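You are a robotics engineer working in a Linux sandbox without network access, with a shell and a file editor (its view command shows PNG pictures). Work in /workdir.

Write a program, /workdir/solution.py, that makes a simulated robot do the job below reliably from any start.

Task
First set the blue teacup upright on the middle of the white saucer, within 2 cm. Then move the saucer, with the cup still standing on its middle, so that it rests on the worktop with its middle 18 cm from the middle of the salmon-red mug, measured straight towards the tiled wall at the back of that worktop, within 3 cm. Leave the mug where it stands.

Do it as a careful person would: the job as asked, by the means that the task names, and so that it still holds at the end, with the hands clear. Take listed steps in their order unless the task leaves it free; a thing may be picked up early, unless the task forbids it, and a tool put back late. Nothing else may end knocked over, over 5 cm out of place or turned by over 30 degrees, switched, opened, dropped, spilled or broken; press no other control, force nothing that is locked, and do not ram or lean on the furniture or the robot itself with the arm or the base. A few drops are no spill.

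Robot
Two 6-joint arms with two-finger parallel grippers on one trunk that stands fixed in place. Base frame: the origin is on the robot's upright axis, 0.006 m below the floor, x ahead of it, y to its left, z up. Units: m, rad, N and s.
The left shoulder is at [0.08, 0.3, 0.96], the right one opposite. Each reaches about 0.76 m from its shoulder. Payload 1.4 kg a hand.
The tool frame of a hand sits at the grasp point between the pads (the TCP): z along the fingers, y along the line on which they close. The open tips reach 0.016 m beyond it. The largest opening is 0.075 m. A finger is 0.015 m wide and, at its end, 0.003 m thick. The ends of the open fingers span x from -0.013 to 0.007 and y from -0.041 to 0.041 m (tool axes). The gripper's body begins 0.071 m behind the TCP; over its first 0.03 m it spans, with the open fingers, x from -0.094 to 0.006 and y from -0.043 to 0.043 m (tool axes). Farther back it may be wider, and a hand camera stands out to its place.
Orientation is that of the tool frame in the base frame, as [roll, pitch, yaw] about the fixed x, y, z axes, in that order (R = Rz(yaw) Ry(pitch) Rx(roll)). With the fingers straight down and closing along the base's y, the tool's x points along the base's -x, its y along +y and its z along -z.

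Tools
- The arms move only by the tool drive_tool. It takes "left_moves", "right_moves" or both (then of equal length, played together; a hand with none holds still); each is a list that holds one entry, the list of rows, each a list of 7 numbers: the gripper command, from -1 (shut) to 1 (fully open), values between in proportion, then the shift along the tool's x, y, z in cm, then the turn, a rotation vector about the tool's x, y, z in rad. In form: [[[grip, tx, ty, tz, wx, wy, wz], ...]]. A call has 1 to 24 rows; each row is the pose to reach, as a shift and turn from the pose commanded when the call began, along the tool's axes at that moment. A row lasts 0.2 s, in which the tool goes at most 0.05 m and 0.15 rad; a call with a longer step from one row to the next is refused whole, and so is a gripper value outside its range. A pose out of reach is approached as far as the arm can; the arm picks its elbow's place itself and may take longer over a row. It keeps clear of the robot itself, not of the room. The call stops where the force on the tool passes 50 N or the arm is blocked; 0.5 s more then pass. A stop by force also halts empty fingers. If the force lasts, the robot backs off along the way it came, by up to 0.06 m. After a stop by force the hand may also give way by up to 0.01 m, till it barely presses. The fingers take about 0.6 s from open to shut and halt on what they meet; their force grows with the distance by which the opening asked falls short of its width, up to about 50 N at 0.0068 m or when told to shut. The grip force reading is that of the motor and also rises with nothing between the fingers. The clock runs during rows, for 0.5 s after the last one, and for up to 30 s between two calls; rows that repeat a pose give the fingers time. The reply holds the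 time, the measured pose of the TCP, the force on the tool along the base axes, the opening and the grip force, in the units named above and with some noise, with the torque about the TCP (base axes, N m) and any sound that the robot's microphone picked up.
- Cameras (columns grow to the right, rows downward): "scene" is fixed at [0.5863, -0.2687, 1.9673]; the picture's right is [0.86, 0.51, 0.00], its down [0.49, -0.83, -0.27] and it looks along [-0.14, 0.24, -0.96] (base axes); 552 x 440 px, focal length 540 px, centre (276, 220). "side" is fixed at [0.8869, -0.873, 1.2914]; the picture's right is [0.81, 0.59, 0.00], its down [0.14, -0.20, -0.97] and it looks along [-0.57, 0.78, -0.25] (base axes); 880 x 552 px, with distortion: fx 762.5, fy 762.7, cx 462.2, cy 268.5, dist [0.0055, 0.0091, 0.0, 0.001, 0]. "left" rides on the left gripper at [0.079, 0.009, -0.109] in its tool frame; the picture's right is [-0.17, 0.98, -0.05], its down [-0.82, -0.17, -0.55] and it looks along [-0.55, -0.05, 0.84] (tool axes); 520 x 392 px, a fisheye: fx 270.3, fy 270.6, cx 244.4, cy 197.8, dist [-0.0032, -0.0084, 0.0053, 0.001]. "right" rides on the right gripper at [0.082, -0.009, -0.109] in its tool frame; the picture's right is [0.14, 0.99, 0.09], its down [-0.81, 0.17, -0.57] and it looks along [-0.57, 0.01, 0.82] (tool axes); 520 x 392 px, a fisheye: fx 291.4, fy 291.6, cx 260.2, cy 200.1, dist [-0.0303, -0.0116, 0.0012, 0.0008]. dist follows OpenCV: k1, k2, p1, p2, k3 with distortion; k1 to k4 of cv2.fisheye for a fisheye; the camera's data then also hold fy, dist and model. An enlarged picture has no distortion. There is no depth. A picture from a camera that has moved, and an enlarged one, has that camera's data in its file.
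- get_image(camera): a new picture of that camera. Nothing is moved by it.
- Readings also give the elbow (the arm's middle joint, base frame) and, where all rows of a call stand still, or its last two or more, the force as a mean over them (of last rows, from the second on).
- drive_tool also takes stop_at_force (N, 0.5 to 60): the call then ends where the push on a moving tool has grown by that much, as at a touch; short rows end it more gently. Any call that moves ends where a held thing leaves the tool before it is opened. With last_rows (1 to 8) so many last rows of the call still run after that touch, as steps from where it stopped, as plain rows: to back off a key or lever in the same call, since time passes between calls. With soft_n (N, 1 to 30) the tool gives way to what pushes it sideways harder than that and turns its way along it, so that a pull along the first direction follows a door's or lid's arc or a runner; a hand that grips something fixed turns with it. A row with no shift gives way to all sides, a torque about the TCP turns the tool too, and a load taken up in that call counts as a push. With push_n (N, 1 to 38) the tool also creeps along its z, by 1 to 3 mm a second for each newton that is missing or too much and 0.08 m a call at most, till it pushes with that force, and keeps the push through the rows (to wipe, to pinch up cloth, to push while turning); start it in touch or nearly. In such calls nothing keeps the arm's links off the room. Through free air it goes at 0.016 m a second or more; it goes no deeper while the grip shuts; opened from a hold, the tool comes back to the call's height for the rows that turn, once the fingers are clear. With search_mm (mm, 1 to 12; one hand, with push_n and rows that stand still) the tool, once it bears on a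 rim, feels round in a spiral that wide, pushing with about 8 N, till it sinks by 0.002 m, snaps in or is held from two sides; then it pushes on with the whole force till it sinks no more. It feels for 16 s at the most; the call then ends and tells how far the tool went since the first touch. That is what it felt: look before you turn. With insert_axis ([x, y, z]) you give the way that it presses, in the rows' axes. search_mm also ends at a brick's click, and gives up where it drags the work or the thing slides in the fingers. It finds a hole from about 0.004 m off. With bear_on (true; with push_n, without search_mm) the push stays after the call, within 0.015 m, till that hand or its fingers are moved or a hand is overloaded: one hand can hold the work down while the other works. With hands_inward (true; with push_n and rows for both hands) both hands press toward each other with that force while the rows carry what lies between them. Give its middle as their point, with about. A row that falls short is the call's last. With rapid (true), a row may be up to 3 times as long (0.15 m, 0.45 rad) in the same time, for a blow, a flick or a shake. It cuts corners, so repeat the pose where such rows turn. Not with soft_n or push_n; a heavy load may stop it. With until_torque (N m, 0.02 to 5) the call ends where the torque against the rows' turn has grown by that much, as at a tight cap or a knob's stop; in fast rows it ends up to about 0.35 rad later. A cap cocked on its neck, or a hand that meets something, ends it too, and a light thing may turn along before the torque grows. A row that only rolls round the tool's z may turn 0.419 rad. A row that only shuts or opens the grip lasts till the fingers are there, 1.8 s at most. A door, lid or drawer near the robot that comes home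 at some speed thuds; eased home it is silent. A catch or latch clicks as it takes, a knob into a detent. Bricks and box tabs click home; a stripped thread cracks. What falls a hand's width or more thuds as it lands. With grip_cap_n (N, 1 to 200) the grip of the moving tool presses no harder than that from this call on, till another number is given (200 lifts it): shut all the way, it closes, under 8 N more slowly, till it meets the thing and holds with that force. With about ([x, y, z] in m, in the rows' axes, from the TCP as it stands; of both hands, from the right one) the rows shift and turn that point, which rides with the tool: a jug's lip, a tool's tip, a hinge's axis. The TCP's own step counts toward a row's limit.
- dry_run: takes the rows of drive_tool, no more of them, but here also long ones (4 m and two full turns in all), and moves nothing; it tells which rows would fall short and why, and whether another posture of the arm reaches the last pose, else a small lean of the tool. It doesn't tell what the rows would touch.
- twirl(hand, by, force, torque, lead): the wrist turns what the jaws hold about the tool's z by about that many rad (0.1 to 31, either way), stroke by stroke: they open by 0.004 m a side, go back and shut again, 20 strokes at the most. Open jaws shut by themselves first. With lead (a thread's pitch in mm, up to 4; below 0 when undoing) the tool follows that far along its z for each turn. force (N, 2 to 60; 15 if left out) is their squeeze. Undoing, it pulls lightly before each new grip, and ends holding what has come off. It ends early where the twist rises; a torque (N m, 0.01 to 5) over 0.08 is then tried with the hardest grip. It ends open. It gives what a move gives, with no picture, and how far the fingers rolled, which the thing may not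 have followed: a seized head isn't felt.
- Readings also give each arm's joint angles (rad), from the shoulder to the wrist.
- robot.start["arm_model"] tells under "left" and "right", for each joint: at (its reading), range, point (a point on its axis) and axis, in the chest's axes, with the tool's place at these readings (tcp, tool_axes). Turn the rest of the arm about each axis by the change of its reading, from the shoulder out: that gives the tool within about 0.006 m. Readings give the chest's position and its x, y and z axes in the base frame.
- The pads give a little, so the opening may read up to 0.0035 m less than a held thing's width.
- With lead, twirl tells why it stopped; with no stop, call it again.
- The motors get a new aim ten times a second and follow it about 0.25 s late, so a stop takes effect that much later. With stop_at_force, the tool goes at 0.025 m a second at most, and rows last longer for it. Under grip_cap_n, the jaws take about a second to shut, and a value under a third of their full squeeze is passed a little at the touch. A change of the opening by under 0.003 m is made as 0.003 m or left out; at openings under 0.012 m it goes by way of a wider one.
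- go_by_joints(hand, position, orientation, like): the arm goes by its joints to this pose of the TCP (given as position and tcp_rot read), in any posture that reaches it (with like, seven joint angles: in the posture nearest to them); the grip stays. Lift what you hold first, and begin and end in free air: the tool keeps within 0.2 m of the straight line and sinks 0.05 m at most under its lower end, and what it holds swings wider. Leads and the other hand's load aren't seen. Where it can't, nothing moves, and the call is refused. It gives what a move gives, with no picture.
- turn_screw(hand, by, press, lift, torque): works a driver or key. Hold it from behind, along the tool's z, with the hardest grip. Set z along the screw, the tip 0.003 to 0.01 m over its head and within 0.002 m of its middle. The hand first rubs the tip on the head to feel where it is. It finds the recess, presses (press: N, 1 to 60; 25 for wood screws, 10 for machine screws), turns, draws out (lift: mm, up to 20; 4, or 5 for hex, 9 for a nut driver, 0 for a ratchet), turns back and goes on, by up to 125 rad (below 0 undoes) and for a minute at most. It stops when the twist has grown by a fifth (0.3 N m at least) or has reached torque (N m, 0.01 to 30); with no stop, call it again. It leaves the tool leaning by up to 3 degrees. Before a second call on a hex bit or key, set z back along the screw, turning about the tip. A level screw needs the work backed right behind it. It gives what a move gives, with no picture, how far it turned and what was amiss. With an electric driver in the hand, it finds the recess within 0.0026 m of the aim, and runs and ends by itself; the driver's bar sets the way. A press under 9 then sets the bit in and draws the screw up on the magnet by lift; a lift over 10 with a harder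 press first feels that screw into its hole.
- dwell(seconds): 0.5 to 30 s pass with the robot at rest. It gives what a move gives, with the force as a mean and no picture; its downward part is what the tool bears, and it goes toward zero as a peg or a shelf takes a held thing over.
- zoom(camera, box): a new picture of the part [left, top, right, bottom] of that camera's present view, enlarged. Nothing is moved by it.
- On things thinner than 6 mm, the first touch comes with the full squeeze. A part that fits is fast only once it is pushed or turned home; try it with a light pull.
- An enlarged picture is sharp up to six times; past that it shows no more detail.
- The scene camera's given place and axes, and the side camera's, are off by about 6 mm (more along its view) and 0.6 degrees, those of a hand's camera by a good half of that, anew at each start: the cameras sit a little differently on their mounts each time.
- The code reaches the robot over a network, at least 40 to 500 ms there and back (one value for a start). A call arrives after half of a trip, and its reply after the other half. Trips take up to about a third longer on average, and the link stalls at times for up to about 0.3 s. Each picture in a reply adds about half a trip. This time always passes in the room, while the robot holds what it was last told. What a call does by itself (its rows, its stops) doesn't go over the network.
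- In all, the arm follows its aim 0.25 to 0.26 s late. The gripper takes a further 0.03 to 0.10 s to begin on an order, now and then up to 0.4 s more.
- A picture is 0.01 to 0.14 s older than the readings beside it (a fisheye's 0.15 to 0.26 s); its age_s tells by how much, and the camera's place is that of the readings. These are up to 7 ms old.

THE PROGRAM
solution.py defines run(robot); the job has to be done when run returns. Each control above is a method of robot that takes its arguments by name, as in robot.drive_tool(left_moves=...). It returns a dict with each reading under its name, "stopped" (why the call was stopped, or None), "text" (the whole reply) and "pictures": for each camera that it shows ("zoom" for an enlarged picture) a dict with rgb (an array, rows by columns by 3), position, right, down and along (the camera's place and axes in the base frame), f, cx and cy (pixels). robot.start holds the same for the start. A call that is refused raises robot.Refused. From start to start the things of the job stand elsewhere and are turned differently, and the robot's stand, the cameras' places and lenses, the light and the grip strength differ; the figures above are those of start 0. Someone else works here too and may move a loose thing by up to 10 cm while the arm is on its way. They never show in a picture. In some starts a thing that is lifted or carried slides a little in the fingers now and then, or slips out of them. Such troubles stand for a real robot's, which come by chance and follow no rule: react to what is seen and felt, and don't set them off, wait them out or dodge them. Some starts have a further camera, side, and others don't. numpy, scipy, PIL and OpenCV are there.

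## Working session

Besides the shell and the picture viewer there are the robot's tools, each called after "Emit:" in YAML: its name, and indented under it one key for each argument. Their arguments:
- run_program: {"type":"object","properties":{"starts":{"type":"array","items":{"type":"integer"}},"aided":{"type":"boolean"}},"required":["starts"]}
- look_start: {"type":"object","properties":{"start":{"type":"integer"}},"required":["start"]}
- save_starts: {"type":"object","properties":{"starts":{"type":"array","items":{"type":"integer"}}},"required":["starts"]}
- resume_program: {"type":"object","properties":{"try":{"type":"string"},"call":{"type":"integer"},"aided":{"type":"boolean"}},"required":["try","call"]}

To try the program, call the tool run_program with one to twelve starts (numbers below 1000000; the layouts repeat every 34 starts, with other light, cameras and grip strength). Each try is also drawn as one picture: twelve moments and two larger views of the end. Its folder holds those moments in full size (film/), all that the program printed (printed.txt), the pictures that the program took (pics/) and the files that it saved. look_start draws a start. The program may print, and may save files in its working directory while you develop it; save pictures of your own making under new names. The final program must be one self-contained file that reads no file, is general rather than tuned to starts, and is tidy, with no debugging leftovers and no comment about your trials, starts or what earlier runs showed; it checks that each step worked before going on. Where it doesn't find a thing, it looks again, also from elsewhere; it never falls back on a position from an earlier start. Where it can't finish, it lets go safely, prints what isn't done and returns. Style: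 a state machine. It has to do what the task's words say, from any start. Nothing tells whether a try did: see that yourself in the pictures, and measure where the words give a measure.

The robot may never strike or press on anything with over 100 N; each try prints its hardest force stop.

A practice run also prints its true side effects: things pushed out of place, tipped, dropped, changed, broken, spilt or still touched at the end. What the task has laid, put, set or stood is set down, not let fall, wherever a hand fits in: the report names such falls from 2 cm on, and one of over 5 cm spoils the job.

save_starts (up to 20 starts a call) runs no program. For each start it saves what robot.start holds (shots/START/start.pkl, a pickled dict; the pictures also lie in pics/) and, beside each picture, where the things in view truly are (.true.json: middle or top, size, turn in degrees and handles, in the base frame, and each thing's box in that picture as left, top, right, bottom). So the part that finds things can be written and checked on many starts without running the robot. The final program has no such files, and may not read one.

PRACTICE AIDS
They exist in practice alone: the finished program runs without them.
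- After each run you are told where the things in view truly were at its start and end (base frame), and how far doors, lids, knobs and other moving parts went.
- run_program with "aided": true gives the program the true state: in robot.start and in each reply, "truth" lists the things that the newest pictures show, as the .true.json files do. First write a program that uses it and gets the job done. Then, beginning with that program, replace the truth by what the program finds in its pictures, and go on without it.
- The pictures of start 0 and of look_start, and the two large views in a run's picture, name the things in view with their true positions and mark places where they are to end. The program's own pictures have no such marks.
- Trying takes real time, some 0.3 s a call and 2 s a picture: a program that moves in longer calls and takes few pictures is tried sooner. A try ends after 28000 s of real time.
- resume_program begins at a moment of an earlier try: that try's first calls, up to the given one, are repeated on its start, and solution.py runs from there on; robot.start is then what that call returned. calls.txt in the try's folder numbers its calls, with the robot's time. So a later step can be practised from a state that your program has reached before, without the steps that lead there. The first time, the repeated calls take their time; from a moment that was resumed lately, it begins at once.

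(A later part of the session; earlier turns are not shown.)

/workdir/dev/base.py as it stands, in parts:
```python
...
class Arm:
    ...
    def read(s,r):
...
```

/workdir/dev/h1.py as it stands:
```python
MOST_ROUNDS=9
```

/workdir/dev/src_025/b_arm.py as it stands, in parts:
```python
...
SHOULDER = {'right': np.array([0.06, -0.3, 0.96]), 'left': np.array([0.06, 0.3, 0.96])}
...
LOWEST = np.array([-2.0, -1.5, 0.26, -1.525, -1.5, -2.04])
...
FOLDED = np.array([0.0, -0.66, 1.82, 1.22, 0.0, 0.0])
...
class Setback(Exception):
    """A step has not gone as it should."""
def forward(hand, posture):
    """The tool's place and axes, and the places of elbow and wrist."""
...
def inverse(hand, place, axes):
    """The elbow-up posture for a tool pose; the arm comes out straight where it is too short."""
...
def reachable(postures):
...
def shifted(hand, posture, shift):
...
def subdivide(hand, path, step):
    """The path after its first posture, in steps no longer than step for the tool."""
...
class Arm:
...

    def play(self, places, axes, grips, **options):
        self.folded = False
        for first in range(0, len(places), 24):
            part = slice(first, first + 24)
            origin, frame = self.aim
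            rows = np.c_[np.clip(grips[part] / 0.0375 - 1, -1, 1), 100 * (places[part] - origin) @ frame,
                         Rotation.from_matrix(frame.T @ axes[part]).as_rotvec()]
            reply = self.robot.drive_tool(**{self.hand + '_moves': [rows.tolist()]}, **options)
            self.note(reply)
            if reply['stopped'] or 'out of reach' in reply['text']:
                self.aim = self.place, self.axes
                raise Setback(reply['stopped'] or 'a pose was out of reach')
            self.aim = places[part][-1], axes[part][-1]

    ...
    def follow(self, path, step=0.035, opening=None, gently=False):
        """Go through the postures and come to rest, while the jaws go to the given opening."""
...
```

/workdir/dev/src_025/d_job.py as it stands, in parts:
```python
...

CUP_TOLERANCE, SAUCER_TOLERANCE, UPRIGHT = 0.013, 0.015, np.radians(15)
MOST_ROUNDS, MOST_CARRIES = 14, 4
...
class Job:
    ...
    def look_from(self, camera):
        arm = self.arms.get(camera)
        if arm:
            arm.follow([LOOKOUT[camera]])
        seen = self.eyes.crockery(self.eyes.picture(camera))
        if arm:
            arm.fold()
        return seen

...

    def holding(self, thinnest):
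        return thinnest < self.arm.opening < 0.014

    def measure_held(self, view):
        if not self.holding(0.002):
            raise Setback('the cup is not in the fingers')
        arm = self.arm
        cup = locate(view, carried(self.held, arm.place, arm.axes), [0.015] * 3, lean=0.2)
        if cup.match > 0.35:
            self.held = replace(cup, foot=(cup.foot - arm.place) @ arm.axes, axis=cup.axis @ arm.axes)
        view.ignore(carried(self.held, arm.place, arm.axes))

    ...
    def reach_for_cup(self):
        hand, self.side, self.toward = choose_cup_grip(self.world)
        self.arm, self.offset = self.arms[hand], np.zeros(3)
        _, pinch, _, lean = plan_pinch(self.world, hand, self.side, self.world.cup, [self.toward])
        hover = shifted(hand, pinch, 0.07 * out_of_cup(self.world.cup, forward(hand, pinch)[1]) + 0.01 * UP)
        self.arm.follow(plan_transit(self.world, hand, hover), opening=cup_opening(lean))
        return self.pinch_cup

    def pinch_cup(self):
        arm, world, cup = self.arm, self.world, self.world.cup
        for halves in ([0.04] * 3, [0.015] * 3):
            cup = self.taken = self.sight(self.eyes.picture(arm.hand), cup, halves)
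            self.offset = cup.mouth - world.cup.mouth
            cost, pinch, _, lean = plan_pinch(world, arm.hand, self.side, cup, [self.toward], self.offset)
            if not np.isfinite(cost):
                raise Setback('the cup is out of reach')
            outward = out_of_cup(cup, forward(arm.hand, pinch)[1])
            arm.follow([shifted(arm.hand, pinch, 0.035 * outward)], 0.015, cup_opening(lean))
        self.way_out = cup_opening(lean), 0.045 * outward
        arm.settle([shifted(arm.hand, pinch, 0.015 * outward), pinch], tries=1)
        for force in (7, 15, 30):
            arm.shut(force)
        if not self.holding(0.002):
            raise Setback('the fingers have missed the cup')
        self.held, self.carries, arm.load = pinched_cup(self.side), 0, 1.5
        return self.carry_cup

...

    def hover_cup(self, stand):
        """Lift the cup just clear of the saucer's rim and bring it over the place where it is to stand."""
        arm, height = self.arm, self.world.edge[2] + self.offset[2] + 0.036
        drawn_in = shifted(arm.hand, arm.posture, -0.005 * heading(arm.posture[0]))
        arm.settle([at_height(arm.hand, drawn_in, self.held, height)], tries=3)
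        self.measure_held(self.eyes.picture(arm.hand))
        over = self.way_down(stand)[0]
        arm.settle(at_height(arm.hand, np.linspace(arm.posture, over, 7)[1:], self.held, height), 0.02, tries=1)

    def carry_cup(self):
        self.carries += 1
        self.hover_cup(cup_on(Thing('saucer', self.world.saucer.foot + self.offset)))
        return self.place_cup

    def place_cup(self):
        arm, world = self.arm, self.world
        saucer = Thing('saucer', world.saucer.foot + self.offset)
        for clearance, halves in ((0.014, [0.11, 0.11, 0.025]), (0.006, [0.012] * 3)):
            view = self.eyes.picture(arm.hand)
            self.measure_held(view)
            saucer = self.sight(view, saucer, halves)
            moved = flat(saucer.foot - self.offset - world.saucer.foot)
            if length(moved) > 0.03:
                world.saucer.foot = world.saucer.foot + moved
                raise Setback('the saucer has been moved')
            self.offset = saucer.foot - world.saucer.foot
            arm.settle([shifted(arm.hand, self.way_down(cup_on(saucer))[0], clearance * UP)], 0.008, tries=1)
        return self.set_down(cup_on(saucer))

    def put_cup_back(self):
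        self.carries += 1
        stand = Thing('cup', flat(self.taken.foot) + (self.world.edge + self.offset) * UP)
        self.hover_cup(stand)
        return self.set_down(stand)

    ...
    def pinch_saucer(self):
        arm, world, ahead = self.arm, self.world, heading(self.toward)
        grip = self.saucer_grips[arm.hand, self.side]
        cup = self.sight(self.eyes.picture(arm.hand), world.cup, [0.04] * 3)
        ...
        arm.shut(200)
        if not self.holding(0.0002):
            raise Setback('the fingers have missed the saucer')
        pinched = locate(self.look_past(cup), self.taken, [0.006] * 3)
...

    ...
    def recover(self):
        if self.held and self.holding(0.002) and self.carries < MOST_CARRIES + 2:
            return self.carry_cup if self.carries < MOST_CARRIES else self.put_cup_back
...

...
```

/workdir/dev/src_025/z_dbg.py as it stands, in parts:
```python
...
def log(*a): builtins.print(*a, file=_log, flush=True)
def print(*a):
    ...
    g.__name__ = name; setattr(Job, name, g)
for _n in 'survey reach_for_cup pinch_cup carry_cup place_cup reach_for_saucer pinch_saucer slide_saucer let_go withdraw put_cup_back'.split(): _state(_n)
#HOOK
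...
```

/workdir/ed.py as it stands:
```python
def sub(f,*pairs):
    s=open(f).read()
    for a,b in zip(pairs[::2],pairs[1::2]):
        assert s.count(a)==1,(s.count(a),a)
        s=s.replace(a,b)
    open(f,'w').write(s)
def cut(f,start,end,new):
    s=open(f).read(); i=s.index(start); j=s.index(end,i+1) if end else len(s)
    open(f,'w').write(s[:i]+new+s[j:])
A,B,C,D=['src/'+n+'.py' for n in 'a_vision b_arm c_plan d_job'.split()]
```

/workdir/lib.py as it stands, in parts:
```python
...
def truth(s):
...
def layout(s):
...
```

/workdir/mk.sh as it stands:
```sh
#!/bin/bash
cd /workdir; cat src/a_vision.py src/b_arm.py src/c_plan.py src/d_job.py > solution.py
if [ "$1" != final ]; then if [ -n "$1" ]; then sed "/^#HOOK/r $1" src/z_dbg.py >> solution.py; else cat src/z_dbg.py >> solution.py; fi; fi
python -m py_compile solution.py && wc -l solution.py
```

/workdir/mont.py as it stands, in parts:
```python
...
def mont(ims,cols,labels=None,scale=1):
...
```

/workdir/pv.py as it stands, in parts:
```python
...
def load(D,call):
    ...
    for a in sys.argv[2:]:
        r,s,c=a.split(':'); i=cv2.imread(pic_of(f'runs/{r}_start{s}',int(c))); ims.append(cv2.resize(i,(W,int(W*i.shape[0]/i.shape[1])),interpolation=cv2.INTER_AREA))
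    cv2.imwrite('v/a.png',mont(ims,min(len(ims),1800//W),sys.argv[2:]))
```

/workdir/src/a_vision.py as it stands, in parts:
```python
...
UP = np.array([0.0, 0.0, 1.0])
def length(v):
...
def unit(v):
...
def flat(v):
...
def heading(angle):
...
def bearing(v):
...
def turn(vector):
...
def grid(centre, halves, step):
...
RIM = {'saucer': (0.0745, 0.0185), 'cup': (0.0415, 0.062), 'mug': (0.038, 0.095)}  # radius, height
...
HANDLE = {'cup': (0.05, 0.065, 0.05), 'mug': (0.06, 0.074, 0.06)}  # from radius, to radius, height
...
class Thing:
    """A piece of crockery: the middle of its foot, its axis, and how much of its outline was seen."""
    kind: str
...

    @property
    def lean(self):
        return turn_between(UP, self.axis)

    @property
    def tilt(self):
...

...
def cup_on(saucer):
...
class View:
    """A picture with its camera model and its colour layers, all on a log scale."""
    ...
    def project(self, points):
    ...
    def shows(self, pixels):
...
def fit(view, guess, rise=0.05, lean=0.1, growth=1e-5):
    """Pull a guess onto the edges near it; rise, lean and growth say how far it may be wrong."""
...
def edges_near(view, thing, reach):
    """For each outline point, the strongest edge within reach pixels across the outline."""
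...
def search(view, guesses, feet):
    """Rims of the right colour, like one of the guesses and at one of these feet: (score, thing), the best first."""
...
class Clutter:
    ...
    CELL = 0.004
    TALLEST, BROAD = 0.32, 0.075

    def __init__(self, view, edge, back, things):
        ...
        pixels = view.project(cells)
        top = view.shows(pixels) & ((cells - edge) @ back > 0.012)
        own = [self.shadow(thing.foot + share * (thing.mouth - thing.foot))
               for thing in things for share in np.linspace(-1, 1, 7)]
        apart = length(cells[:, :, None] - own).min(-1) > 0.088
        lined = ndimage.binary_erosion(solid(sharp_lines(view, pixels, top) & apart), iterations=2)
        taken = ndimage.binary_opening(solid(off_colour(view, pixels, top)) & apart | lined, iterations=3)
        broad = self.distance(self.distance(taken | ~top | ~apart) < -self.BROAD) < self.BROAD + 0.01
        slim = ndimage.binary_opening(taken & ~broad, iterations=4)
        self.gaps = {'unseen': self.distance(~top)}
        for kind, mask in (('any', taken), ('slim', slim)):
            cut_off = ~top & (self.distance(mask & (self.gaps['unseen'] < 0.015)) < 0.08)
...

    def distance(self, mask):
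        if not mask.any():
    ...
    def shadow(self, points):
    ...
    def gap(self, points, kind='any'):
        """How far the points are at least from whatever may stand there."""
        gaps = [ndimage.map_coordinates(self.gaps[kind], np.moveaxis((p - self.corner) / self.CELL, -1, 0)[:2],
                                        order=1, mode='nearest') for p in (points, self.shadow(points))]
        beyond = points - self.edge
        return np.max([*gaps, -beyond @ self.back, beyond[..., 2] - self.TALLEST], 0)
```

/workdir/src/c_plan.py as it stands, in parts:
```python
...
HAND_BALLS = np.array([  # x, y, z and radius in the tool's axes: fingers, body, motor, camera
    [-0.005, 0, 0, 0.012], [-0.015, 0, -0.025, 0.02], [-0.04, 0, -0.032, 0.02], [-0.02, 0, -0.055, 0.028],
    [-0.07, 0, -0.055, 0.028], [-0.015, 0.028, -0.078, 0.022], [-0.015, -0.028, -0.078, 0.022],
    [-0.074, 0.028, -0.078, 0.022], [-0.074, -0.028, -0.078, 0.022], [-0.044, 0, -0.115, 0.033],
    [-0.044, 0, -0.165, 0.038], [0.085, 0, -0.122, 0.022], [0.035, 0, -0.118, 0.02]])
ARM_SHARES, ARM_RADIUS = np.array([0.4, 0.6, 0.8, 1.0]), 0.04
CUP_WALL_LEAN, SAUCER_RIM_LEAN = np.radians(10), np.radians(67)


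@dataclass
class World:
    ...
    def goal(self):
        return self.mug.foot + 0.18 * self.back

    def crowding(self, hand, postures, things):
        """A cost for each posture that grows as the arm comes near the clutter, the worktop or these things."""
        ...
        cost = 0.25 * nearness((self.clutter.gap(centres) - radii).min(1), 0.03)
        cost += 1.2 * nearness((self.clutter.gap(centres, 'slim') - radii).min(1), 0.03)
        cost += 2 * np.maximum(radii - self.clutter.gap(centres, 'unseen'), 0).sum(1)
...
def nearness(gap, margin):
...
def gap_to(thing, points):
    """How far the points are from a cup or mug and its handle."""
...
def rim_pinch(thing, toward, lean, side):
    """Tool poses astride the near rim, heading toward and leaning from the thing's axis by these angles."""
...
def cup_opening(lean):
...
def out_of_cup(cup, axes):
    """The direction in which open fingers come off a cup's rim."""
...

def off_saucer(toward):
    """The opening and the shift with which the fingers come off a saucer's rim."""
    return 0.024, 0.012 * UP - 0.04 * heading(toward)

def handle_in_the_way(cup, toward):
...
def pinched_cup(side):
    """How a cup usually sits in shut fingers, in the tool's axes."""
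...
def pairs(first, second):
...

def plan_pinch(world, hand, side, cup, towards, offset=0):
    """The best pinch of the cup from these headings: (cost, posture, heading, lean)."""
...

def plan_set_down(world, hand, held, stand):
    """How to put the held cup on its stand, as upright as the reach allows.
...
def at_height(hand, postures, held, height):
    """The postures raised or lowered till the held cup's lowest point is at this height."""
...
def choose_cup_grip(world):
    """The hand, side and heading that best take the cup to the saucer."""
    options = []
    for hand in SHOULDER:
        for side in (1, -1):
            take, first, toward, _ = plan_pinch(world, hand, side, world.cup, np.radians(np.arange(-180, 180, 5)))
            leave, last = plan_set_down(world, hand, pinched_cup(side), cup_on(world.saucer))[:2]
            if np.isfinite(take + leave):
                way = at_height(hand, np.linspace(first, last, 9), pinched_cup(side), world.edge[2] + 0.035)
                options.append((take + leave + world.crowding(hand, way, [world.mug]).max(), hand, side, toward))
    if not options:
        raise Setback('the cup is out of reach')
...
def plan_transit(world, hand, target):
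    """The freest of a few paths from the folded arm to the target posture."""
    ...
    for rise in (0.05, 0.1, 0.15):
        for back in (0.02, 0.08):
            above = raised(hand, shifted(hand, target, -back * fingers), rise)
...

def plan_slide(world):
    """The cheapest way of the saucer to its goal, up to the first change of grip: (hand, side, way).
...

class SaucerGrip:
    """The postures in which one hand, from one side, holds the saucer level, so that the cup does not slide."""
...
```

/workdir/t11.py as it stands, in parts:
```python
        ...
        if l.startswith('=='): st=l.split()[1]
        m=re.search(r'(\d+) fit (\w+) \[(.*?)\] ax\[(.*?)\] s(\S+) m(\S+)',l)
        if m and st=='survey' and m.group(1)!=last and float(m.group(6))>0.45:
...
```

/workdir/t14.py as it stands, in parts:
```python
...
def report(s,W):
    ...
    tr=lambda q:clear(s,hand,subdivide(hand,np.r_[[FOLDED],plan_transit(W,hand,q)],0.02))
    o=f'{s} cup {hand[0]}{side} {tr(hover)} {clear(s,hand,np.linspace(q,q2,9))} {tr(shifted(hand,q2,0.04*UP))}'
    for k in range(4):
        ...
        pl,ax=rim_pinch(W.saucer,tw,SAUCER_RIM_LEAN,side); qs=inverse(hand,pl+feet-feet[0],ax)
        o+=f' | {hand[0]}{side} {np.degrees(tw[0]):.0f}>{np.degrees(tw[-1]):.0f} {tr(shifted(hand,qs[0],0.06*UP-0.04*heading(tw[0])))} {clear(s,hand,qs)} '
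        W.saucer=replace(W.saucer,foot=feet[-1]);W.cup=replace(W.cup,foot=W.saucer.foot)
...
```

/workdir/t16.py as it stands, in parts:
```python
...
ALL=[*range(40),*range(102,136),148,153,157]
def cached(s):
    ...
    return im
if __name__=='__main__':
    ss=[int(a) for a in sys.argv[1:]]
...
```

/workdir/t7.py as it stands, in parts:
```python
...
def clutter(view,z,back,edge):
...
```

View /workdir/v/a.png

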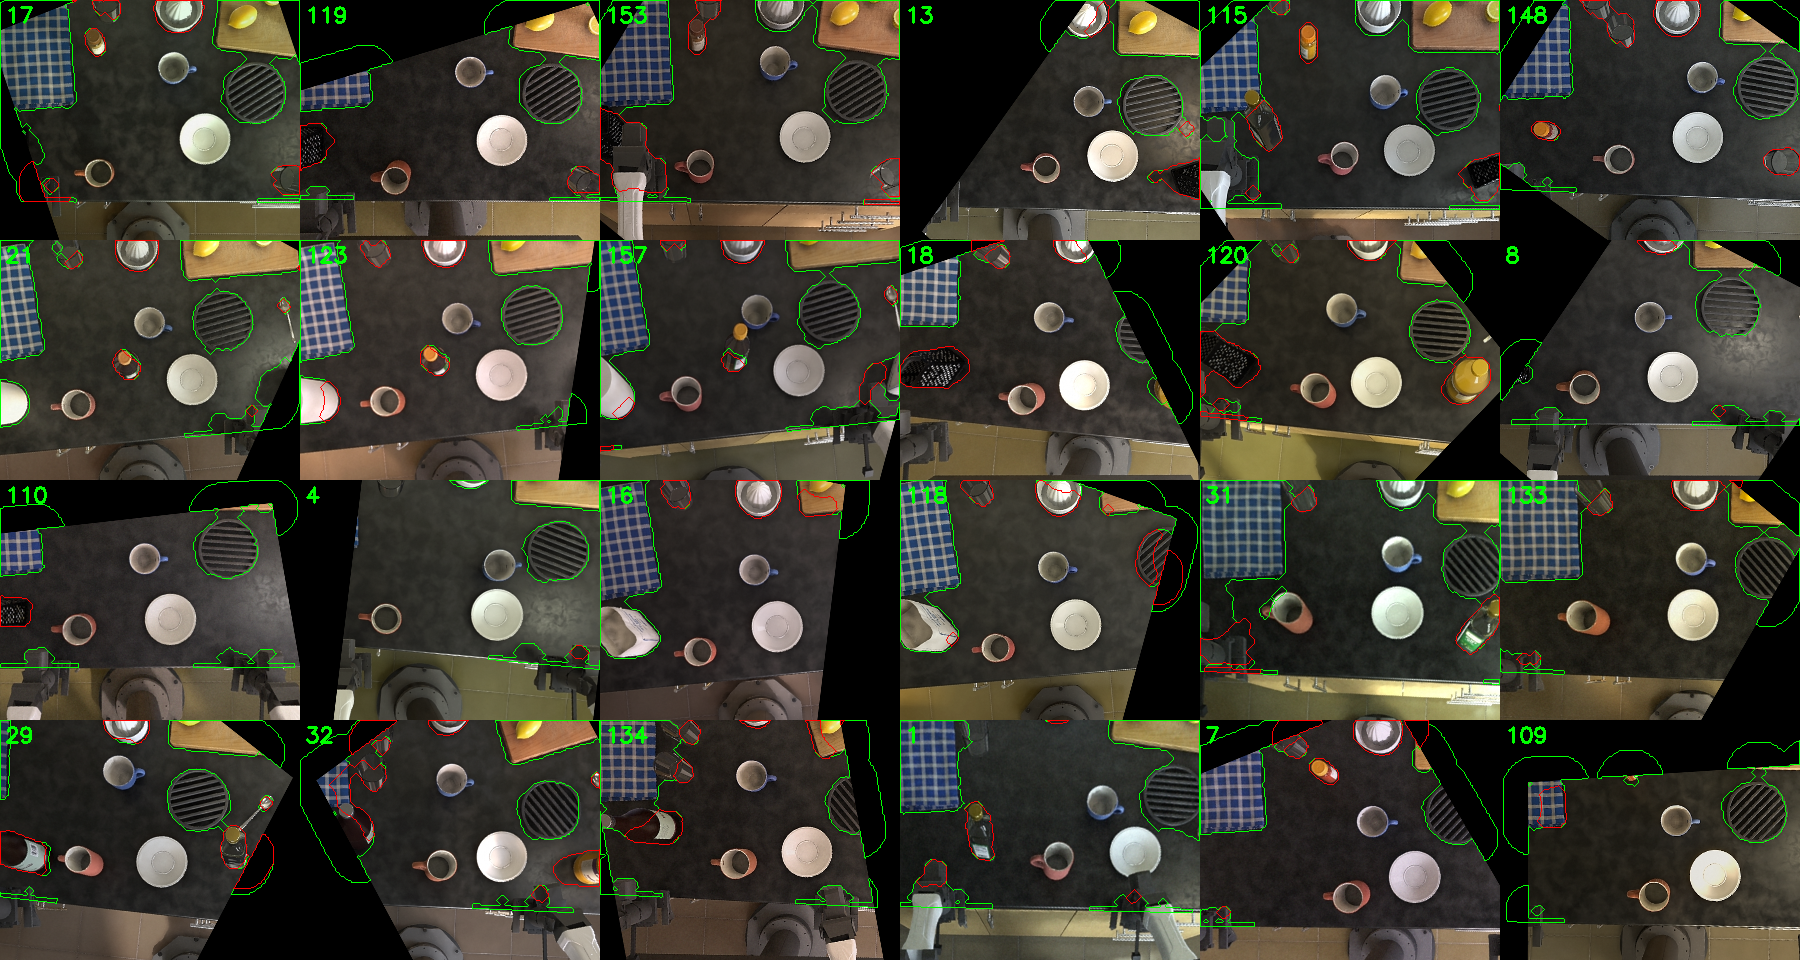

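```bash
cd /workdir && python - <<'E'
from ed import *
cut(A,"        self.gaps = {'unseen'","    def distance(self",'''        self.gaps = {'unseen': self.distance(~shown), 'not bare': self.distance(taken | ~top | ~apart)}
        for kind, mask in (('any', taken), ('slim', slim)):
            cut_off = ~shown & (self.distance(mask & (self.gaps['unseen'] < 0.015)) < 0.08)
            self.gaps[kind] = np.maximum(self.distance(mask | cut_off), -0.02)

''')
sub(A,"""        top = view.shows(pixels) & ((cells - edge) @ back > 0.012)
""","""        shown = view.shows(pixels)
        top = shown & ((cells - edge) @ back > 0.012)
""","""        broad = self.distance(self.distance(taken | ~top | ~apart) < -self.BROAD) < self.BROAD + 0.01
        slim = ndimage.binary_opening(taken & ~broad, iterations=4)
        self.gaps = {'unseen': self.distance(~shown), 'not bare': self.distance(taken | ~top | ~apart)}
""","""        self.gaps = {'unseen': self.distance(~shown), 'not bare': self.distance(taken | ~top | ~apart)}
        broad = self.distance(self.gaps['not bare'] < -self.BROAD) < self.BROAD + 0.01
        slim = ndimage.binary_opening(taken & ~broad, iterations=4)
""","""        gaps = [ndimage.map_coordinates(self.gaps[kind], np.moveaxis((p - self.corner) / self.CELL, -1, 0)[:2],
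                                        order=1, mode='nearest') for p in (points, self.shadow(points))]
""","""        gaps = [ndimage.map_coordinates(self.gaps[name], np.moveaxis((p - self.corner) / self.CELL, -1, 0)[:2],
                                        order=1, mode='nearest')
                for name, p in ((kind, points), ('not bare', self.shadow(points)))]
""")
cut(C,"def plan_pinch(","def plan_set_down",'''def plan_pinch(world, hand, side, cup, towards, offset=0, slack=0.016):
    """The best pinch of the cup from these headings: (cost, posture, heading, lean).

    Where the arm is too short for a deep pinch, the fingers may stay back by as much as slack.
    """
    toward, lean = pairs(np.degrees(towards), np.arange(8, 77))
    deep, axes = rim_pinch(cup, toward, lean, side)
    for short in np.arange(0, slack + 0.001, 0.002):
        place = deep - short * heading(toward)
        postures = inverse(hand, place, axes)
        if reachable(postures).any():
            break
    cost = 2 * lean ** 2 + 200 * short + 0.5 * postures[:, 4] ** 2 + 3 * handle_in_the_way(cup, toward)
    cost += world.crowding(hand, inverse(hand, place - offset, axes), [world.mug])
    cost[~reachable(postures)] = np.inf
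    best = cost.argmin()
    return cost[best], postures[best], toward[best], lean[best]


''')
sub(C,"""    options = []
    for hand in SHOULDER:
        for side in (1, -1):
            take, first, toward, _ = plan_pinch(world, hand, side, world.cup, np.radians(np.arange(-180, 180, 5)))
""","""    options, towards = [], np.radians(np.arange(-180, 180, 5))
    for hand in SHOULDER:
        for side in (1, -1):
            take, first, toward, _ = plan_pinch(world, hand, side, world.cup, towards, slack=0.036)
""")
E
cat > t17.py <<'E'
from t16 import *
from multiprocessing import Pool
def true_gap(s,hand,qs,off):
    place,axes,elbow,wrist=forward(hand,qs)
    C=np.concatenate([place[:,None]+HAND_BALLS[:,:3]@axes.transpose(0,2,1),elbow[:,None]+ARM_SHARES[:,None]*(wrist-elbow)[:,None]],1)-off; R=np.r_[HAND_BALLS[:,3],ARM_RADIUS+0*ARM_SHARES]
    return min([((np.maximum(length(flat(C-c))-r,C[...,2]-top)-R).min(),n) for n,(c,r,top) in OB.items()],default=(1,''))
def case(a):
    global OB
    s,k=a; rng=np.random.default_rng(s*10+k); W,v=cached(s); L=layout(s); OB=obstacles(s) if s<34 else obstacles_of(s)
    off=W.saucer.foot-np.r_[L['saucer'],L['z']]
    if k:
        for _ in range(200):
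            p=W.cup.foot+rng.uniform(0.06,0.095)*heading(rng.uniform(-np.pi,np.pi))
            if length(p-W.saucer.foot)>0.14 and length(p-W.mug.foot)>0.13 and W.clutter.gap(p[None])[0]>0.06 and length(flat(p-SHOULDER['right']))<0.81: W.cup.foot=p; break
        else: return None
    G=[]; o=f'{s}.{k} '
    try:
        hand,side,toward=choose_cup_grip(W); c,q,toward,lean=plan_pinch(W,hand,side,W.cup,[toward],slack=0.036)
        hover=shifted(hand,q,0.07*out_of_cup(W.cup,forward(hand,q)[1])+0.01*UP)
        q2=plan_set_down(W,hand,pinched_cup(side),cup_on(W.saucer))[1]
        def add(tag,qs): G.append((*true_gap(s,hand,qs,off),tag))
        tr=lambda tag,q:add(tag,subdivide(hand,np.r_[[FOLDED],plan_transit(W,hand,q)],0.02))
        tr('toCup',hover); add('pinch',q[None]); add('carry',at_height(hand,np.linspace(q,q2,9),pinched_cup(side),W.edge[2]+0.035))
        o+=f'{hand[0]}{side}'; turn_=forward(hand,q2)[1]@forward(hand,q)[1].T
        W.cup=replace(W.cup,foot=W.saucer.foot,handle=heading(bearing(W.cup.handle)+bearing(forward(hand,q2)[1][:,0])-bearing(forward(hand,q)[1][:,0])))
        tr('fromCup',shifted(hand,q2,0.04*UP))
        for n in range(4):
            hand,side,way=plan_slide(W); feet,tw=way[:,:3],way[:,3]
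            pl,ax=rim_pinch(W.saucer,tw,SAUCER_RIM_LEAN,side); qs=inverse(hand,pl+feet-feet[0],ax)
            o+=f' | {hand[0]}{side} {np.degrees(tw[0]):.0f}>{np.degrees(tw[-1]):.0f}'+'H'*int(handle_in_the_way(W.cup,tw[0]))
            tr('toS',shifted(hand,qs[0],0.06*UP-0.04*heading(tw[0]))); add('slide',qs); add('pre',shifted(hand,qs[0],-0.03*heading(tw[0]))[None])
            G.append((*min([((length(flat(feet-off-c))-r-0.0745).min(),n) for n,(c,r,top) in OB.items()],default=(1,'')),'saucer'))
            W.saucer=replace(W.saucer,foot=feet[-1]);W.cup=replace(W.cup,foot=W.saucer.foot,handle=heading(bearing(W.cup.handle)+tw[-1]-tw[0]))
            tr('fromS',shifted(hand,qs[-1],off_saucer(tw[-1])[1]))
            if length(flat(feet[-1]-W.goal))<0.021: break
    except Setback as e: o+=' '+str(e); G.append((-1,'none',''))
    return min(G)[0],o+' '+' '.join(f'{t}:{n.split()[-1]}{g*1000:.0f}' for g,n,t in G if g<0.012)
def obstacles_of(s):
    # the same layout seen in other starts, brought into this start's frame
    out={}; L=layout(s)
    for k in ALL:
        if k%34!=s%34: continue
        K=layout(k); R=turn((L['ang']-K['ang'])*UP)
        for n,t in truth(k).items():
            if n in('teacup','saucer','mug') or 'centre' not in t: continue
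            c=R@(np.array(t['centre'])-np.r_[K['saucer'],K['z']])+np.r_[L['saucer'],L['z']]
            if c[2]>0.9 and c[0]<1 and abs(c[1])<0.7 and max(t['size'][:2])<0.3 and 'towel' not in n: out[n]=(c,np.mean(t['size'][:2])/2,c[2]+t['size'][2]/2)
    return out
obstacles=obstacles_of
if __name__=='__main__':
    ss=[int(a) for a in sys.argv[1:]] or ALL
    with Pool(2) as p: R=[r for r in p.map(case,[(s,k) for s in ss for k in range(3)],3) if r]
    for g,o in R:
        if g<0.012 or o.count('|')>1: print(o)
    print(len(R),'cases; touching',sum(g<0 for g,o in R),'under 12 mm',sum(g<0.012 for g,o in R))
E
export OMP_NUM_THREADS=1 OPENBLAS_NUM_THREADS=1; time python t17.py | tail -n +2
```

```text
21.0 r1 | l-1 -40>-10 | l1 -70>-60 toCup:bottle9 pinch:bottle-0 carry:bottle0 slide:bottle2 fromS:bottle5 slide:roll-73 fromS:roll-86
21.1 r1 | l-1 -40>10 | l1 -70>-60 toCup:bottle11 slide:roll-73 fromS:roll-86
21.2 r1 | r1 -20>60 | l-1 -50>-40 toCup:bottle9 carry:bottle-7 slide:bottle6 saucer:trivet11 fromS:bottle2 slide:roll-1 fromS:roll-68
35.0 r-1 | r-1 30>60 slide:trivet10
35.1 r-1 | r-1 30>60 slide:trivet10
35.2 r1 | r-1 50>60 slide:trivet10
108.1 r1 | r-1 0>50 toCup:bottle8
123.0 r-1 | r1 0>60 | l-1 -50>-40 slide:bottle7 fromS:bottle10 slide:roll-5 fromS:roll-64
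123.1 r-1 | r1 -20>60 | l-1 -50>-40 carry:bottle9 slide:bottle7 fromS:bottle10 slide:roll-5 fromS:roll-64
123.2 r1 | r-1 0>40 | l1 -60>-40 | l-1 -50>-40 toCup:bottle3 carry:bottle10 toS:roll7 fromS:roll0 slide:roll-5 fromS:roll-64
131.1 l-1 | r-1 10>50 toCup:bottle6
134.2 l-1 | r1 -10>50 toCup:bottle-59
157.0 r1 | r1 -20>60 | l-1 -50>-40 toCup:bottle-8 pinch:bottle-14 carry:bottle-15 slide:bottle-7 fromS:bottle-1 slide:roll-4 fromS:roll-70
157.1 r1 | r1 -20>60 | l-1 -50>-40 toCup:bottle-28 pinch:bottle-9 carry:bottle-25 slide:bottle-7 fromS:bottle-1 slide:roll-4 fromS:roll-70
157.2 r1 | l-1 -50>-50 | r1 -50>40 | l-1 -50>-40 toCup:bottle1 pinch:bottle-9 carry:bottle-16 slide:bottle-7 fromS:bottle-9 slide:roll-4 fromS:roll-70
231 cases; touching 10 under 12 mm 15
real	2m34.099s
user	4m51.689s
sys	0m8.596s
```

```bash
cd /workdir && python - <<'E'
from ed import *
sub(C,"'slim') - radii).min(1), 0.03)","'slim') - radii).min(1), 0.04)","cost += 1.2 * nearness","cost += 1.5 * nearness",
"return 0.024, 0.012 * UP - 0.04 * heading(toward)","return 0.024, 0.009 * UP - 0.03 * heading(toward)",
"""                options.append((take + leave + world.crowding(hand, way, [world.mug]).max(), hand, side, toward))
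""","""                way = np.r_[way, subdivide(hand, plan_transit(world, hand, over_cup(hand, first, world.cup)), 0.02)]
                options.append((take + leave + world.crowding(hand, way, [world.mug]).max(), hand, side, toward))
""","""def off_saucer(""",'''def over_cup(hand, pinch, cup):
    """The posture from which the hand looks at the cup before this pinch."""
    return shifted(hand, pinch, 0.07 * out_of_cup(cup, forward(hand, pinch)[1]) + 0.01 * UP)


def off_saucer(''',"for back in (0.02, 0.08):","for back in (0, 0.04, 0.08):")
cut(C,"def plan_slide(","class SaucerGrip",'''def slide_costs(world, hand, side, towards, cells):
    """What it costs this grip to carry the saucer through each cell and heading, and to take or leave it there."""
    place, axes = rim_pinch(Thing('saucer', 0 * UP), towards, SAUCER_RIM_LEAN, side)
    postures = inverse(hand, place[:, None, None] + cells, axes[:, None, None])
    able = reachable(postures)
    crowding = np.zeros(able.shape)
    crowding[able] = world.crowding(hand, postures[able], [world.mug])
    backed_off = [ndimage.shift(layer, 0.03 / SLIDE_STEP * ahead[:2], order=1)
                  for layer, ahead in zip(crowding, heading(towards))]
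    radius = RIM['saucer'][0]
    ground = (nearness(world.clutter.gap(cells) - radius, 0.015)
              + nearness(gap_to(world.mug, cells + 0.02 * UP) - radius, 0.025)
              + nearness((cells - world.edge) @ world.back - 0.05, 0.03))
    strain = postures[..., 4] ** 2 + 4 * nearness(postures[..., 2] - LOWEST[2], 0.45)
    carrying = np.where(able, 1 + strain + 20 * (crowding + ground), np.inf)
    return carrying, 0.4 + 0.05 * carrying + backed_off


def plan_slide(world):
    """The cheapest way of the saucer to its goal, up to the first change of grip: (hand, side, way).

    Each row of the way holds the saucer's foot and the tool's heading.
    """
    grips, towards = [(hand, side) for hand in SHOULDER for side in (1, -1)], np.radians(np.arange(-100, 101, 10))
    journey = np.round((world.saucer.foot - world.goal)[:2] / SLIDE_STEP).astype(int)
    ticks = [np.arange(min(n, 0) - 14, max(n, 0) + 15) * SLIDE_STEP for n in journey]
    cells = world.goal + np.stack(np.meshgrid(*ticks, [0], indexing='ij'), -1)[:, :, 0]
    aside = length(cells - world.goal)
    carrying, changing = np.stack([slide_costs(world, *grip, towards, cells) for grip in grips], 1)
    changing += 5 * (handle_in_the_way(world.cup, towards)[:, None, None] & (aside > 0.016))

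    nodes = np.arange(carrying.size).reshape(carrying.shape)
    loose = nodes.size + np.arange(aside.size).reshape(aside.shape)
    links = [(nodes, np.broadcast_to(loose, nodes.shape), changing)]
    for move in grid(0, (1, 1, 1), 1)[:13]:
        a, b = ((..., *(slice(max(s * d, 0), n + min(s * d, 0)) for d, n in zip(move, nodes.shape[1:])))
                for s in (1, -1))
        links.append((nodes[a], nodes[b], (carrying[a] + carrying[b]) / 2 * SLIDE_STEP * length(move)))
    tails, heads, weights = (np.concatenate([part.ravel() for part in column]) for column in zip(*links))
    usable = np.isfinite(weights)
    graph = sparse.csr_matrix((weights[usable], (tails[usable], heads[usable])), [nodes.size + loose.size] * 2)
    source = loose.flat[length(cells - world.saucer.foot).argmin()]
    costs, before = dijkstra(graph, directed=False, indices=source, return_predecessors=True)
    ends = (aside < 0.016) & (loose != source) & np.isfinite(costs[loose])
    if not ends.any():
        raise Setback('the saucer cannot be taken to its place')

    node, leg = loose[ends][(costs[loose] + 100 * aside)[ends].argmin()], []
    while node != source:
        node, leg = before[node], [node, *leg] if node < nodes.size else []
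    g, t, i, j = np.unravel_index(leg, nodes.shape)
    feet = cells[i, j] + np.linspace(1, 0, len(leg))[:, None] * (world.saucer.foot - cells[i[0], j[0]])
    way = np.pad(np.c_[feet, towards[t]], ((6, 6), (0, 0)), 'reflect', reflect_type='odd')
    return *grips[g[0]], ndimage.gaussian_filter1d(way, 1.3, axis=0)[6:-6]


''')
sub(C,"CUP_WALL_LEAN, SAUCER_RIM_LEAN = np.radians(10), np.radians(67)\n","CUP_WALL_LEAN, SAUCER_RIM_LEAN = np.radians(10), np.radians(67)\nSLIDE_STEP = 0.015\n",
"return self.mug.foot + 0.18 * self.back","return flat(self.mug.foot) + 0.18 * self.back + self.saucer.foot * UP")
E
export OMP_NUM_THREADS=1 OPENBLAS_NUM_THREADS=1; time python t17.py 21 123 157 134 131 108 35 17| tail -n +2
```

```text
21.0 r1 | l-1 -30>-10 | l1 -70>-70 toCup:bottle9 pinch:bottle-0 carry:bottle0 slide:bottle1 fromS:bottle9 slide:roll-67 fromS:roll-79
21.1 r1 | l-1 -30>20 | l1 -70>-70 toCup:bottle11 slide:roll-67 fromS:roll-79
21.2 r1 | l-1 -30>20 | l1 -70>-70 toCup:bottle1 carry:bottle-7 slide:roll-67 fromS:roll-79
123.0 r-1 | l-1 -20>0 | r-1 20>20 | l1 -60>-20 slide:bottle6 slide:roll11 fromS:roll10
123.1 r-1 | r1 -20>60 | l-1 -50>-40 carry:bottle9 slide:bottle5 fromS:bottle4 slide:roll10 fromS:roll-21
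123.2 r1 | r-1 -10>40 | l1 -60>-20 toCup:bottle3 carry:bottle10 slide:roll11 fromS:roll10
157.0 r1 | l-1 -40>-40 | r-1 60>70 toCup:bottle-8 pinch:bottle-14 carry:bottle-15 slide:bottle-33 saucer:bottle9 fromS:bottle-33
157.1 r1 | l-1 -40>-40 | r-1 60>70 toCup:bottle-28 pinch:bottle-9 carry:bottle-25 slide:bottle-33 saucer:bottle9 fromS:bottle-33
157.2 r1 | l-1 -50>-50 | r-1 40>70 toCup:bottle0 pinch:bottle-9 carry:bottle-16 slide:bottle-33 saucer:bottle9 fromS:bottle-33
35.0 r-1 | r-1 30>60 slide:trivet8
35.1 r-1 | r-1 30>60 slide:trivet8
35.2 r1 | r-1 50>60 slide:trivet8
24 cases; touching 7 under 12 mm 12
real	0m20.496s
user	0m37.414s
sys	0m1.123s
```

```bash
cd /workdir && cat > offs.py <<'E'
import glob,re,sys,numpy as np
# hand-camera minus scene, at the cup pinch and over the saucer
R=[]
for D in sorted(sum([glob.glob(f'runs/{p}*') for p in sys.argv[1:]],[])):
    st=None;sc={};c=None
    for l in open(D+'/log.txt'):
        if l.startswith('=='): st=l.split()[1]
        m=re.search(r'fit (\w+) \[(.*?)\].* m(\S+)',l)
        if m and float(m.group(3))>0.4:
            p=np.array(m.group(2).split(),int);k=m.group(1)
            if st=='survey': sc[k]=p
            if st=='pinch_cup': c=p-sc['cup'];rc=np.hypot(p[0]-80,300-abs(p[1]))
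            if st=='place_cup' and k=='saucer' and c is not None:
                R.append([*c,rc,*(p-sc[k]),np.hypot(p[0]-80,300-abs(p[1]))]);c=None
R=np.array(R); print(R.astype(int)); A=np.c_[R[:,3]-R[:,7]]; k=np.linalg.lstsq(A,R[:,2]-R[:,6],rcond=None)[0]; print(k,(R[:,2]-R[:,6]-A@k).std())
E
python offs.py 023 024 025
```

```text
[[-17 -21  -9 565 -10 -14 -18 426]
 [ -4 -12  12 689   3  -4   9 546]
 [ 12  -3   5 653  13  -9  -1 532]
 [  0  15  19 645  -3  20  11 507]
 [  0 -15 -15 720  -3 -14  -7 463]
 [-10   5 -21 592 -10   1 -18 461]
 [-11   2 -20 469 -10   1 -18 462]
 [-11   2 -20 466 -11   3 -18 463]
 [ 11  -6  -6 640  11   0  -4 441]
 [ -6  22  -7 594  -6  15 -16 447]
 [ 50  30  -4 630  10  -1 -11 397]
 [ -7   7  -7 660  -8   6  -4 490]
 [-17  25 -26 626 -16 -26 -21 449]
 [-12  -8   8 655 -12  -1   9 434]
 [-13  -8  -4 741 -14   1  -9 478]
 [ -5  -6  18 643  -8  -1  12 495]
 [ 12   7  -1 593  12   9  -2 457]
 [  6   7  -6 639   8   3  -3 402]
 [ -2   5  -7 539  -3   0  -7 419]
 [ 92 -15  -2 705   0   7  -1 461]
 [ 72  68  17 754   4   9   8 452]
 [  5   3   7 437   6   4   7 452]
 [ 81 -11  15 739  -4  17  15 455]
 [  3   0 -14 685  -4  -5 -11 467]]
[0.00644326] 4.858009228410765
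```

```bash
cd /workdir && python - <<'E'
from ed import *
sub(A,"TALLEST, BROAD = 0.32, 0.075","TALLEST, BROAD = 0.32, 0.082",
"""        own = [self.shadow(thing.foot + share * (thing.mouth - thing.foot))
               for thing in things for share in np.linspace(-1, 1, 7)]
        apart = length(cells[:, :, None] - own).min(-1) > 0.088
""","""        apart = np.ones_like(top)
        for thing in things:
            for centre in np.linspace(2 * thing.foot - thing.mouth, thing.mouth, 7):  # with its mirror image
                apart &= length(cells - self.shadow(centre)) > max(RIM[thing.kind][0] + 0.014, 0.062)
                if thing.kind in HANDLE:
                    apart &= length(cells - self.shadow(centre + 0.055 * thing.handle)) > 0.04
""")
E
export OMP_NUM_THREADS=1 OPENBLAS_NUM_THREADS=1; python t17.py 21 123 157 | tail -n +2;  python t16.py 21 123 157 16 118 31 4 1 134 29 6 12 >/dev/null
```

```text
21.0 r1 | l-1 -30>-10 | l1 -70>-30 | l-1 -50>-40 pinch:bottle2 carry:bottle3 slide:bottle1 fromS:bottle9 toS:bottle4 slide:roll-1 fromS:roll-23
21.1 r1 | l-1 -30>20 | l1 -70>-30 | l-1 -50>-40 toCup:bottle11 slide:roll-1 fromS:roll-23
21.2 r1 | r1 -30>60 | l-1 -50>-40 toCup:bottle4 carry:bottle-3 slide:bottle11 slide:roll-1 fromS:roll-23
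123.0 r-1 | l-1 -20>0 | l1 -70>-20 toS:bottle10 slide:roll11 fromS:roll10
123.1 r-1 | l-1 -20>-20 | r-1 -20>60 | l1 -40>-20 carry:bottle9 saucer:trivet3 saucer:trivet3 fromS:trivet3 slide:roll11 fromS:roll10
123.2 r1 | r-1 -10>40 | l1 -60>-20 toCup:bottle3 carry:bottle10 slide:roll11 fromS:roll10
157.0 r-1 | l-1 -40>0 | l1 -70>-20 fromS:roll12
157.1 r1 | r1 -40>40 | l1 -60>-20 carry:bottle-2 fromS:roll12
157.2 r-1 | l-1 -40>10 | l1 -60>-20 carry:bottle4 fromS:roll12
9 cases; touching 4 under 12 mm 9
```

View /workdir/v/a.png

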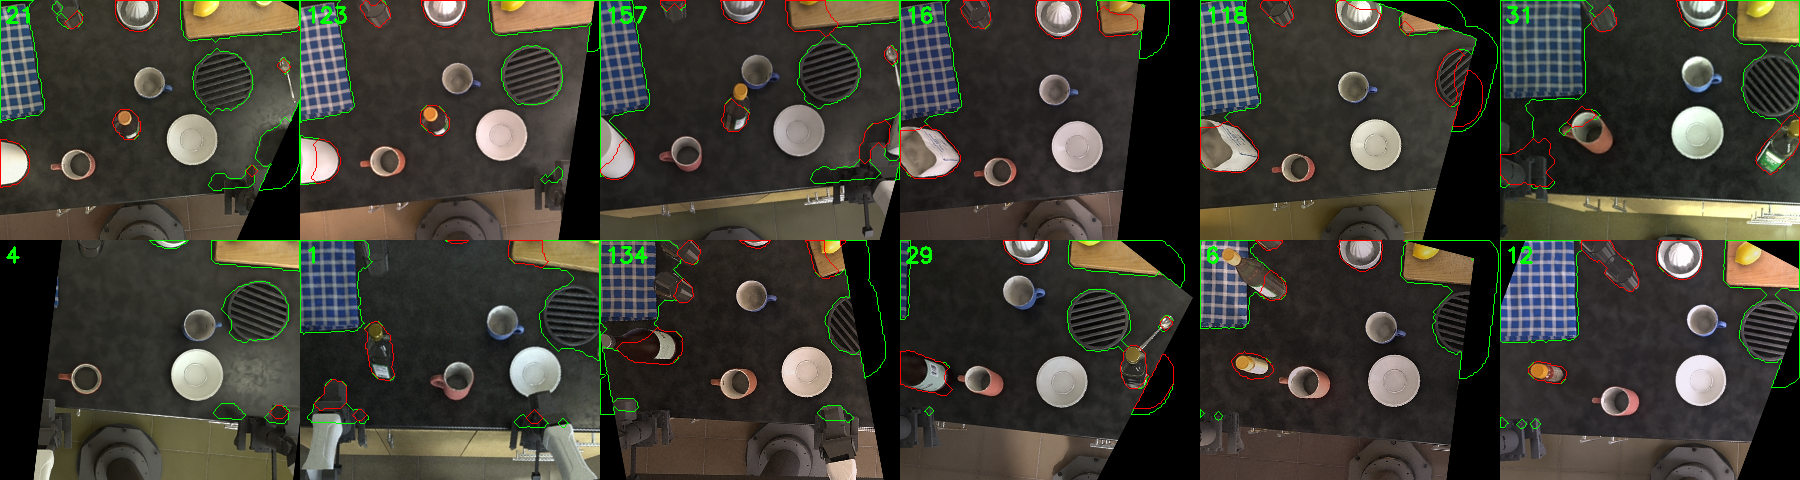

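```bash
cd /workdir && python - <<'E'
from ed import *
sub(D,"0.013, 0.015, np.radians(15)","0.013, 0.02, np.radians(15)",
"""        self.arm, self.offset = self.arms[hand], np.zeros(3)
        _, pinch, _, lean = plan_pinch(self.world, hand, self.side, self.world.cup, [self.toward])
        hover = shifted(hand, pinch, 0.07 * out_of_cup(self.world.cup, forward(hand, pinch)[1]) + 0.01 * UP)
        self.arm.follow(plan_transit(self.world, hand, hover), opening=cup_opening(lean))
""","""        self.arm = self.arms[hand]
        _, pinch, _, lean = plan_pinch(self.world, hand, self.side, self.world.cup, [self.toward])
        hover = over_cup(hand, pinch, self.world.cup)
        self.arm.follow(plan_transit(self.world, hand, hover), opening=cup_opening(lean))
""",
"""            self.offset = cup.mouth - world.cup.mouth
            cost, pinch, _, lean = plan_pinch(world, arm.hand, self.side, cup, [self.toward], self.offset)
""","""            before, self.offset = self.offset, cup.mouth - world.cup.mouth
            if min(length(flat(self.offset)), length(flat(self.offset - before))) > 0.04:
                raise Setback('the cup has been moved')
            cost, pinch, _, lean = plan_pinch(world, arm.hand, self.side, cup, [self.toward], self.offset, 0.016)
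""",
"""    def holding(self, thinnest):
        return thinnest < self.arm.opening < 0.014

""","",
"""        if not self.holding(0.002):
            raise Setback('the cup is not in the fingers')
        arm = self.arm
""","""        arm = self.arm
        if not arm.holding:
            raise Setback('the cup is not in the fingers')
""",
"""        if not self.holding(0.002):
            raise Setback('the fingers have missed the cup')""","""        if not arm.holding:
            raise Setback('the fingers have missed the cup')""",
"""        if not self.holding(0.0002):
            raise Setback('the fingers have""","""        if not arm.holding:
            raise Setback('the fingers have""",
"""        if not self.holding(0.0002):
            raise Setback('the saucer has""","""        if not arm.holding:
            raise Setback('the saucer has""",
"self.held and self.holding(0.002) and","self.held and self.arm.holding and",
'''    def hover_cup(self, stand):
        """Lift the cup just clear of the saucer's rim and bring it over the place where it is to stand."""
        arm, height = self.arm, self.world.edge[2] + self.offset[2] + 0.036
''','''    def hover_cup(self, stand, rise=0.0):
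        """Lift the cup just clear of the saucer's rim and bring it over the place where it is to stand."""
        arm, height = self.arm, self.world.edge[2] + self.offset[2] + 0.034 + rise
''',
'''        self.carries += 1
        self.hover_cup(cup_on(Thing('saucer', self.world.saucer.foot + self.offset)))
''','''        """Each new attempt goes higher, from where the hand's camera sees more."""
        self.carries += 1
        self.hover_cup(cup_on(Thing('saucer', self.world.saucer.foot + self.offset)), 0.035 * (self.carries - 1))
''',
'''        stand = Thing('cup', flat(self.taken.foot) + (self.world.edge + self.offset) * UP)
''','''        saucer = self.world.saucer.foot + self.offset
        stand = Thing('cup', saucer + 0.13 * unit(flat(self.taken.foot - saucer)))
''',
"""            if length(moved) > 0.03:
                world.saucer.foot = world.saucer.foot + moved
                raise Setback('the saucer has been moved')
            self.offset = saucer.foot - world.saucer.foot
""","""            if length(moved) > 0.03:
                world.saucer.foot = world.saucer.foot + moved
                self.hover_cup(cup_on(saucer))
            self.offset = saucer.foot - world.saucer.foot
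""")
s=open(D).read().replace('put_cup_back','put_cup_aside'); open(D,'w').write(s)
s=open('src/z_dbg.py').read().replace('put_cup_back','put_cup_aside'); open('src/z_dbg.py','w').write(s)
sub(C,"offset=0, slack=0.016)","offset=0, slack=0.036)",", towards, slack=0.036)",", towards)")
sub(B,"""    def play(self,""","""    @property
    def holding(self):
        return 0.0002 < self.opening < 0.014

    def play(self,""")
E
./mk.sh dev/h1.py; grep -h "shut30\|shut7" runs/0[12]*/log.txt | grep -o "shut[0-9]* .* o[0-9.]*" | awk '{print $1,$NF}' | sort | uniq -c | awk '$3<"o0.0035"' | tr '\n' ';'; sed -n 13,26p runs/025_start18/log.txt | cut -c1-130;  sed -n 13,19p runs/025_start17/log.txt | cut -c1-130
cat > t18.py <<'E'
from pv import *
import re
exec(open('src/a_vision.py').read())
def overlay(v,t,k=4,half=70):
    c=v.project(t.mouth-0.02*t.axis); im=cv2.resize(v.camera['rgb'][:,:,::-1],None,fx=k,fy=k,interpolation=cv2.INTER_CUBIC)
    P,E,N,G=edges_near(v,t,4)
    for p in v.project(t.place(P)): cv2.circle(im,tuple(((p+.5)*k).astype(int).tolist()),2,(0,0,255),-1)
    for p in E[G]: cv2.circle(im,tuple(((p+.5)*k).astype(int).tolist()),1,(0,255,0),-1)
    return cv2.getRectSubPix(im,(2*half*k,2*half*k),tuple((c*k).tolist()))
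if __name__=='__main__':
  ims=[]
  for a in sys.argv[1:]:
    r,s,c=a.split(':'); D=f'runs/{r}_start{s}'; v=View(load(D,int(c)))
    m=[re.search(r'\[(.*?)\] ax\[(.*?)\]',l) for l in open(D+'/log.txt') if l.startswith(f'  {c} fit cup')][0]
    t=fit(v,Thing('cup',np.array(m.group(1).split(),float)/1000,unit(np.r_[np.tan(np.radians(np.array(m.group(2).split(),float))),1])))
    ims.append(overlay(v,t,3,100))
  cv2.imwrite('v/a.png',mont(ims,3,sys.argv[1:]))
E
python t18.py 025:17:11 025:18:11 025:14:12
```

```text
1216 solution.py
      1 shut30 o0.0027;      1 shut30 o0.003;      1 shut7 o0.001;      1 shut7 o0.0012;      1 shut7 o0.0018;      1 shut7 o0.0026;      1 shut7 o0.0027;      1 shut7 o0.0031;      1 shut7 o0.0033;  8 go [ 611  -23 1016] err[ 0 -2 -1] b37 e0.28 L0.0 o0.0461 T[745 -11 936]y-95t0 S[477 -91 915]y-30t0
== pinch_cup call 8 t=12.6 ('right', -1, 15)
  9 fit cup [730 -11 910] ax[ 2. -2.] s1.000 m0.60
  10 go [670 -25 985] err[-1 -1 -2] b48 e0.51 L0.0 o0.0493 T[767 -17 936]y-95t0 S[477 -91 915]y-30t0
  11 fit cup [764 -18 909] ax[ 1. -2.] s1.000 m0.62
  12 go [702 -32 984] err[-1 -1  2] b57 e0.58 L0.0 o0.0493 T[767 -17 936]y-95t0 S[477 -91 915]y-30t0
  13 go [720 -25 955] err[-1  1  1] b57 e0.41 L0.0 o0.0493 T[767 -17 936]y-95t0 S[477 -91 915]y-30t0
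  14 shut7 [718 -26 951] o0.0048 T[768  -6 953]y-75t47 S[477 -91 915]y-30t0
  15 shut15 [717 -27 944] o0.0045 T[767  -6 946]y-75t47 S[477 -91 915]y-30t0
  16 shut30 [716 -26 943] o0.0042 T[766  -6 944]y-75t47 S[477 -91 915]y-30t0
== carry_cup call 16 t=25.2 
  17 go [712 -27 963] err[ 0  1 -3] b56 e0.49 L1.5 o0.0042 T[762  -8 965]y-75t48 S[477 -91 915]y-30t0
  18 fit cup [785  -2 951] ax[-44. -17.] s1.000 m0.63
  19 go [ 521 -128 1005] err[-1  0 -2] b14 e0.48 L1.5 o0.0042 T[ 562 -114  973]y-78t5 S[477 -91 915]y-30t0
  8 go [ 627  -72 1032] err[ 1 -1 -4] b37 e0.27 L0.0 o0.0469 T[782   4 942]y-90t0 S[ 504 -153  921]y-168t0
== pinch_cup call 8 t=11.9 ('right', -1, 10)
  9 fit cup [762 -14 936] ax[-0. -1.] s1.000 m0.57
  10 go [ 700  -20 1004] err[ 1  1 -3] b58 e0.55 L0.0 o0.05 T[783   5 942]y-90t0 S[ 504 -153  921]y-168t0
  11 fit cup [774   5 931] ax[-1. -1.] s1.000 m0.52
  12 go [ 709   -2 1002] err[0 0 3] b65 e0.62 L0.0 o0.05 T[783   5 942]y-90t0 S[ 504 -153  921]y-168t0
  13 go [732   3 975] err[1 0 3] b65 e0.39 L0.0 o0.05 T[783   5 942]y-90t0 S[ 504 -153  921]y-168t0
```

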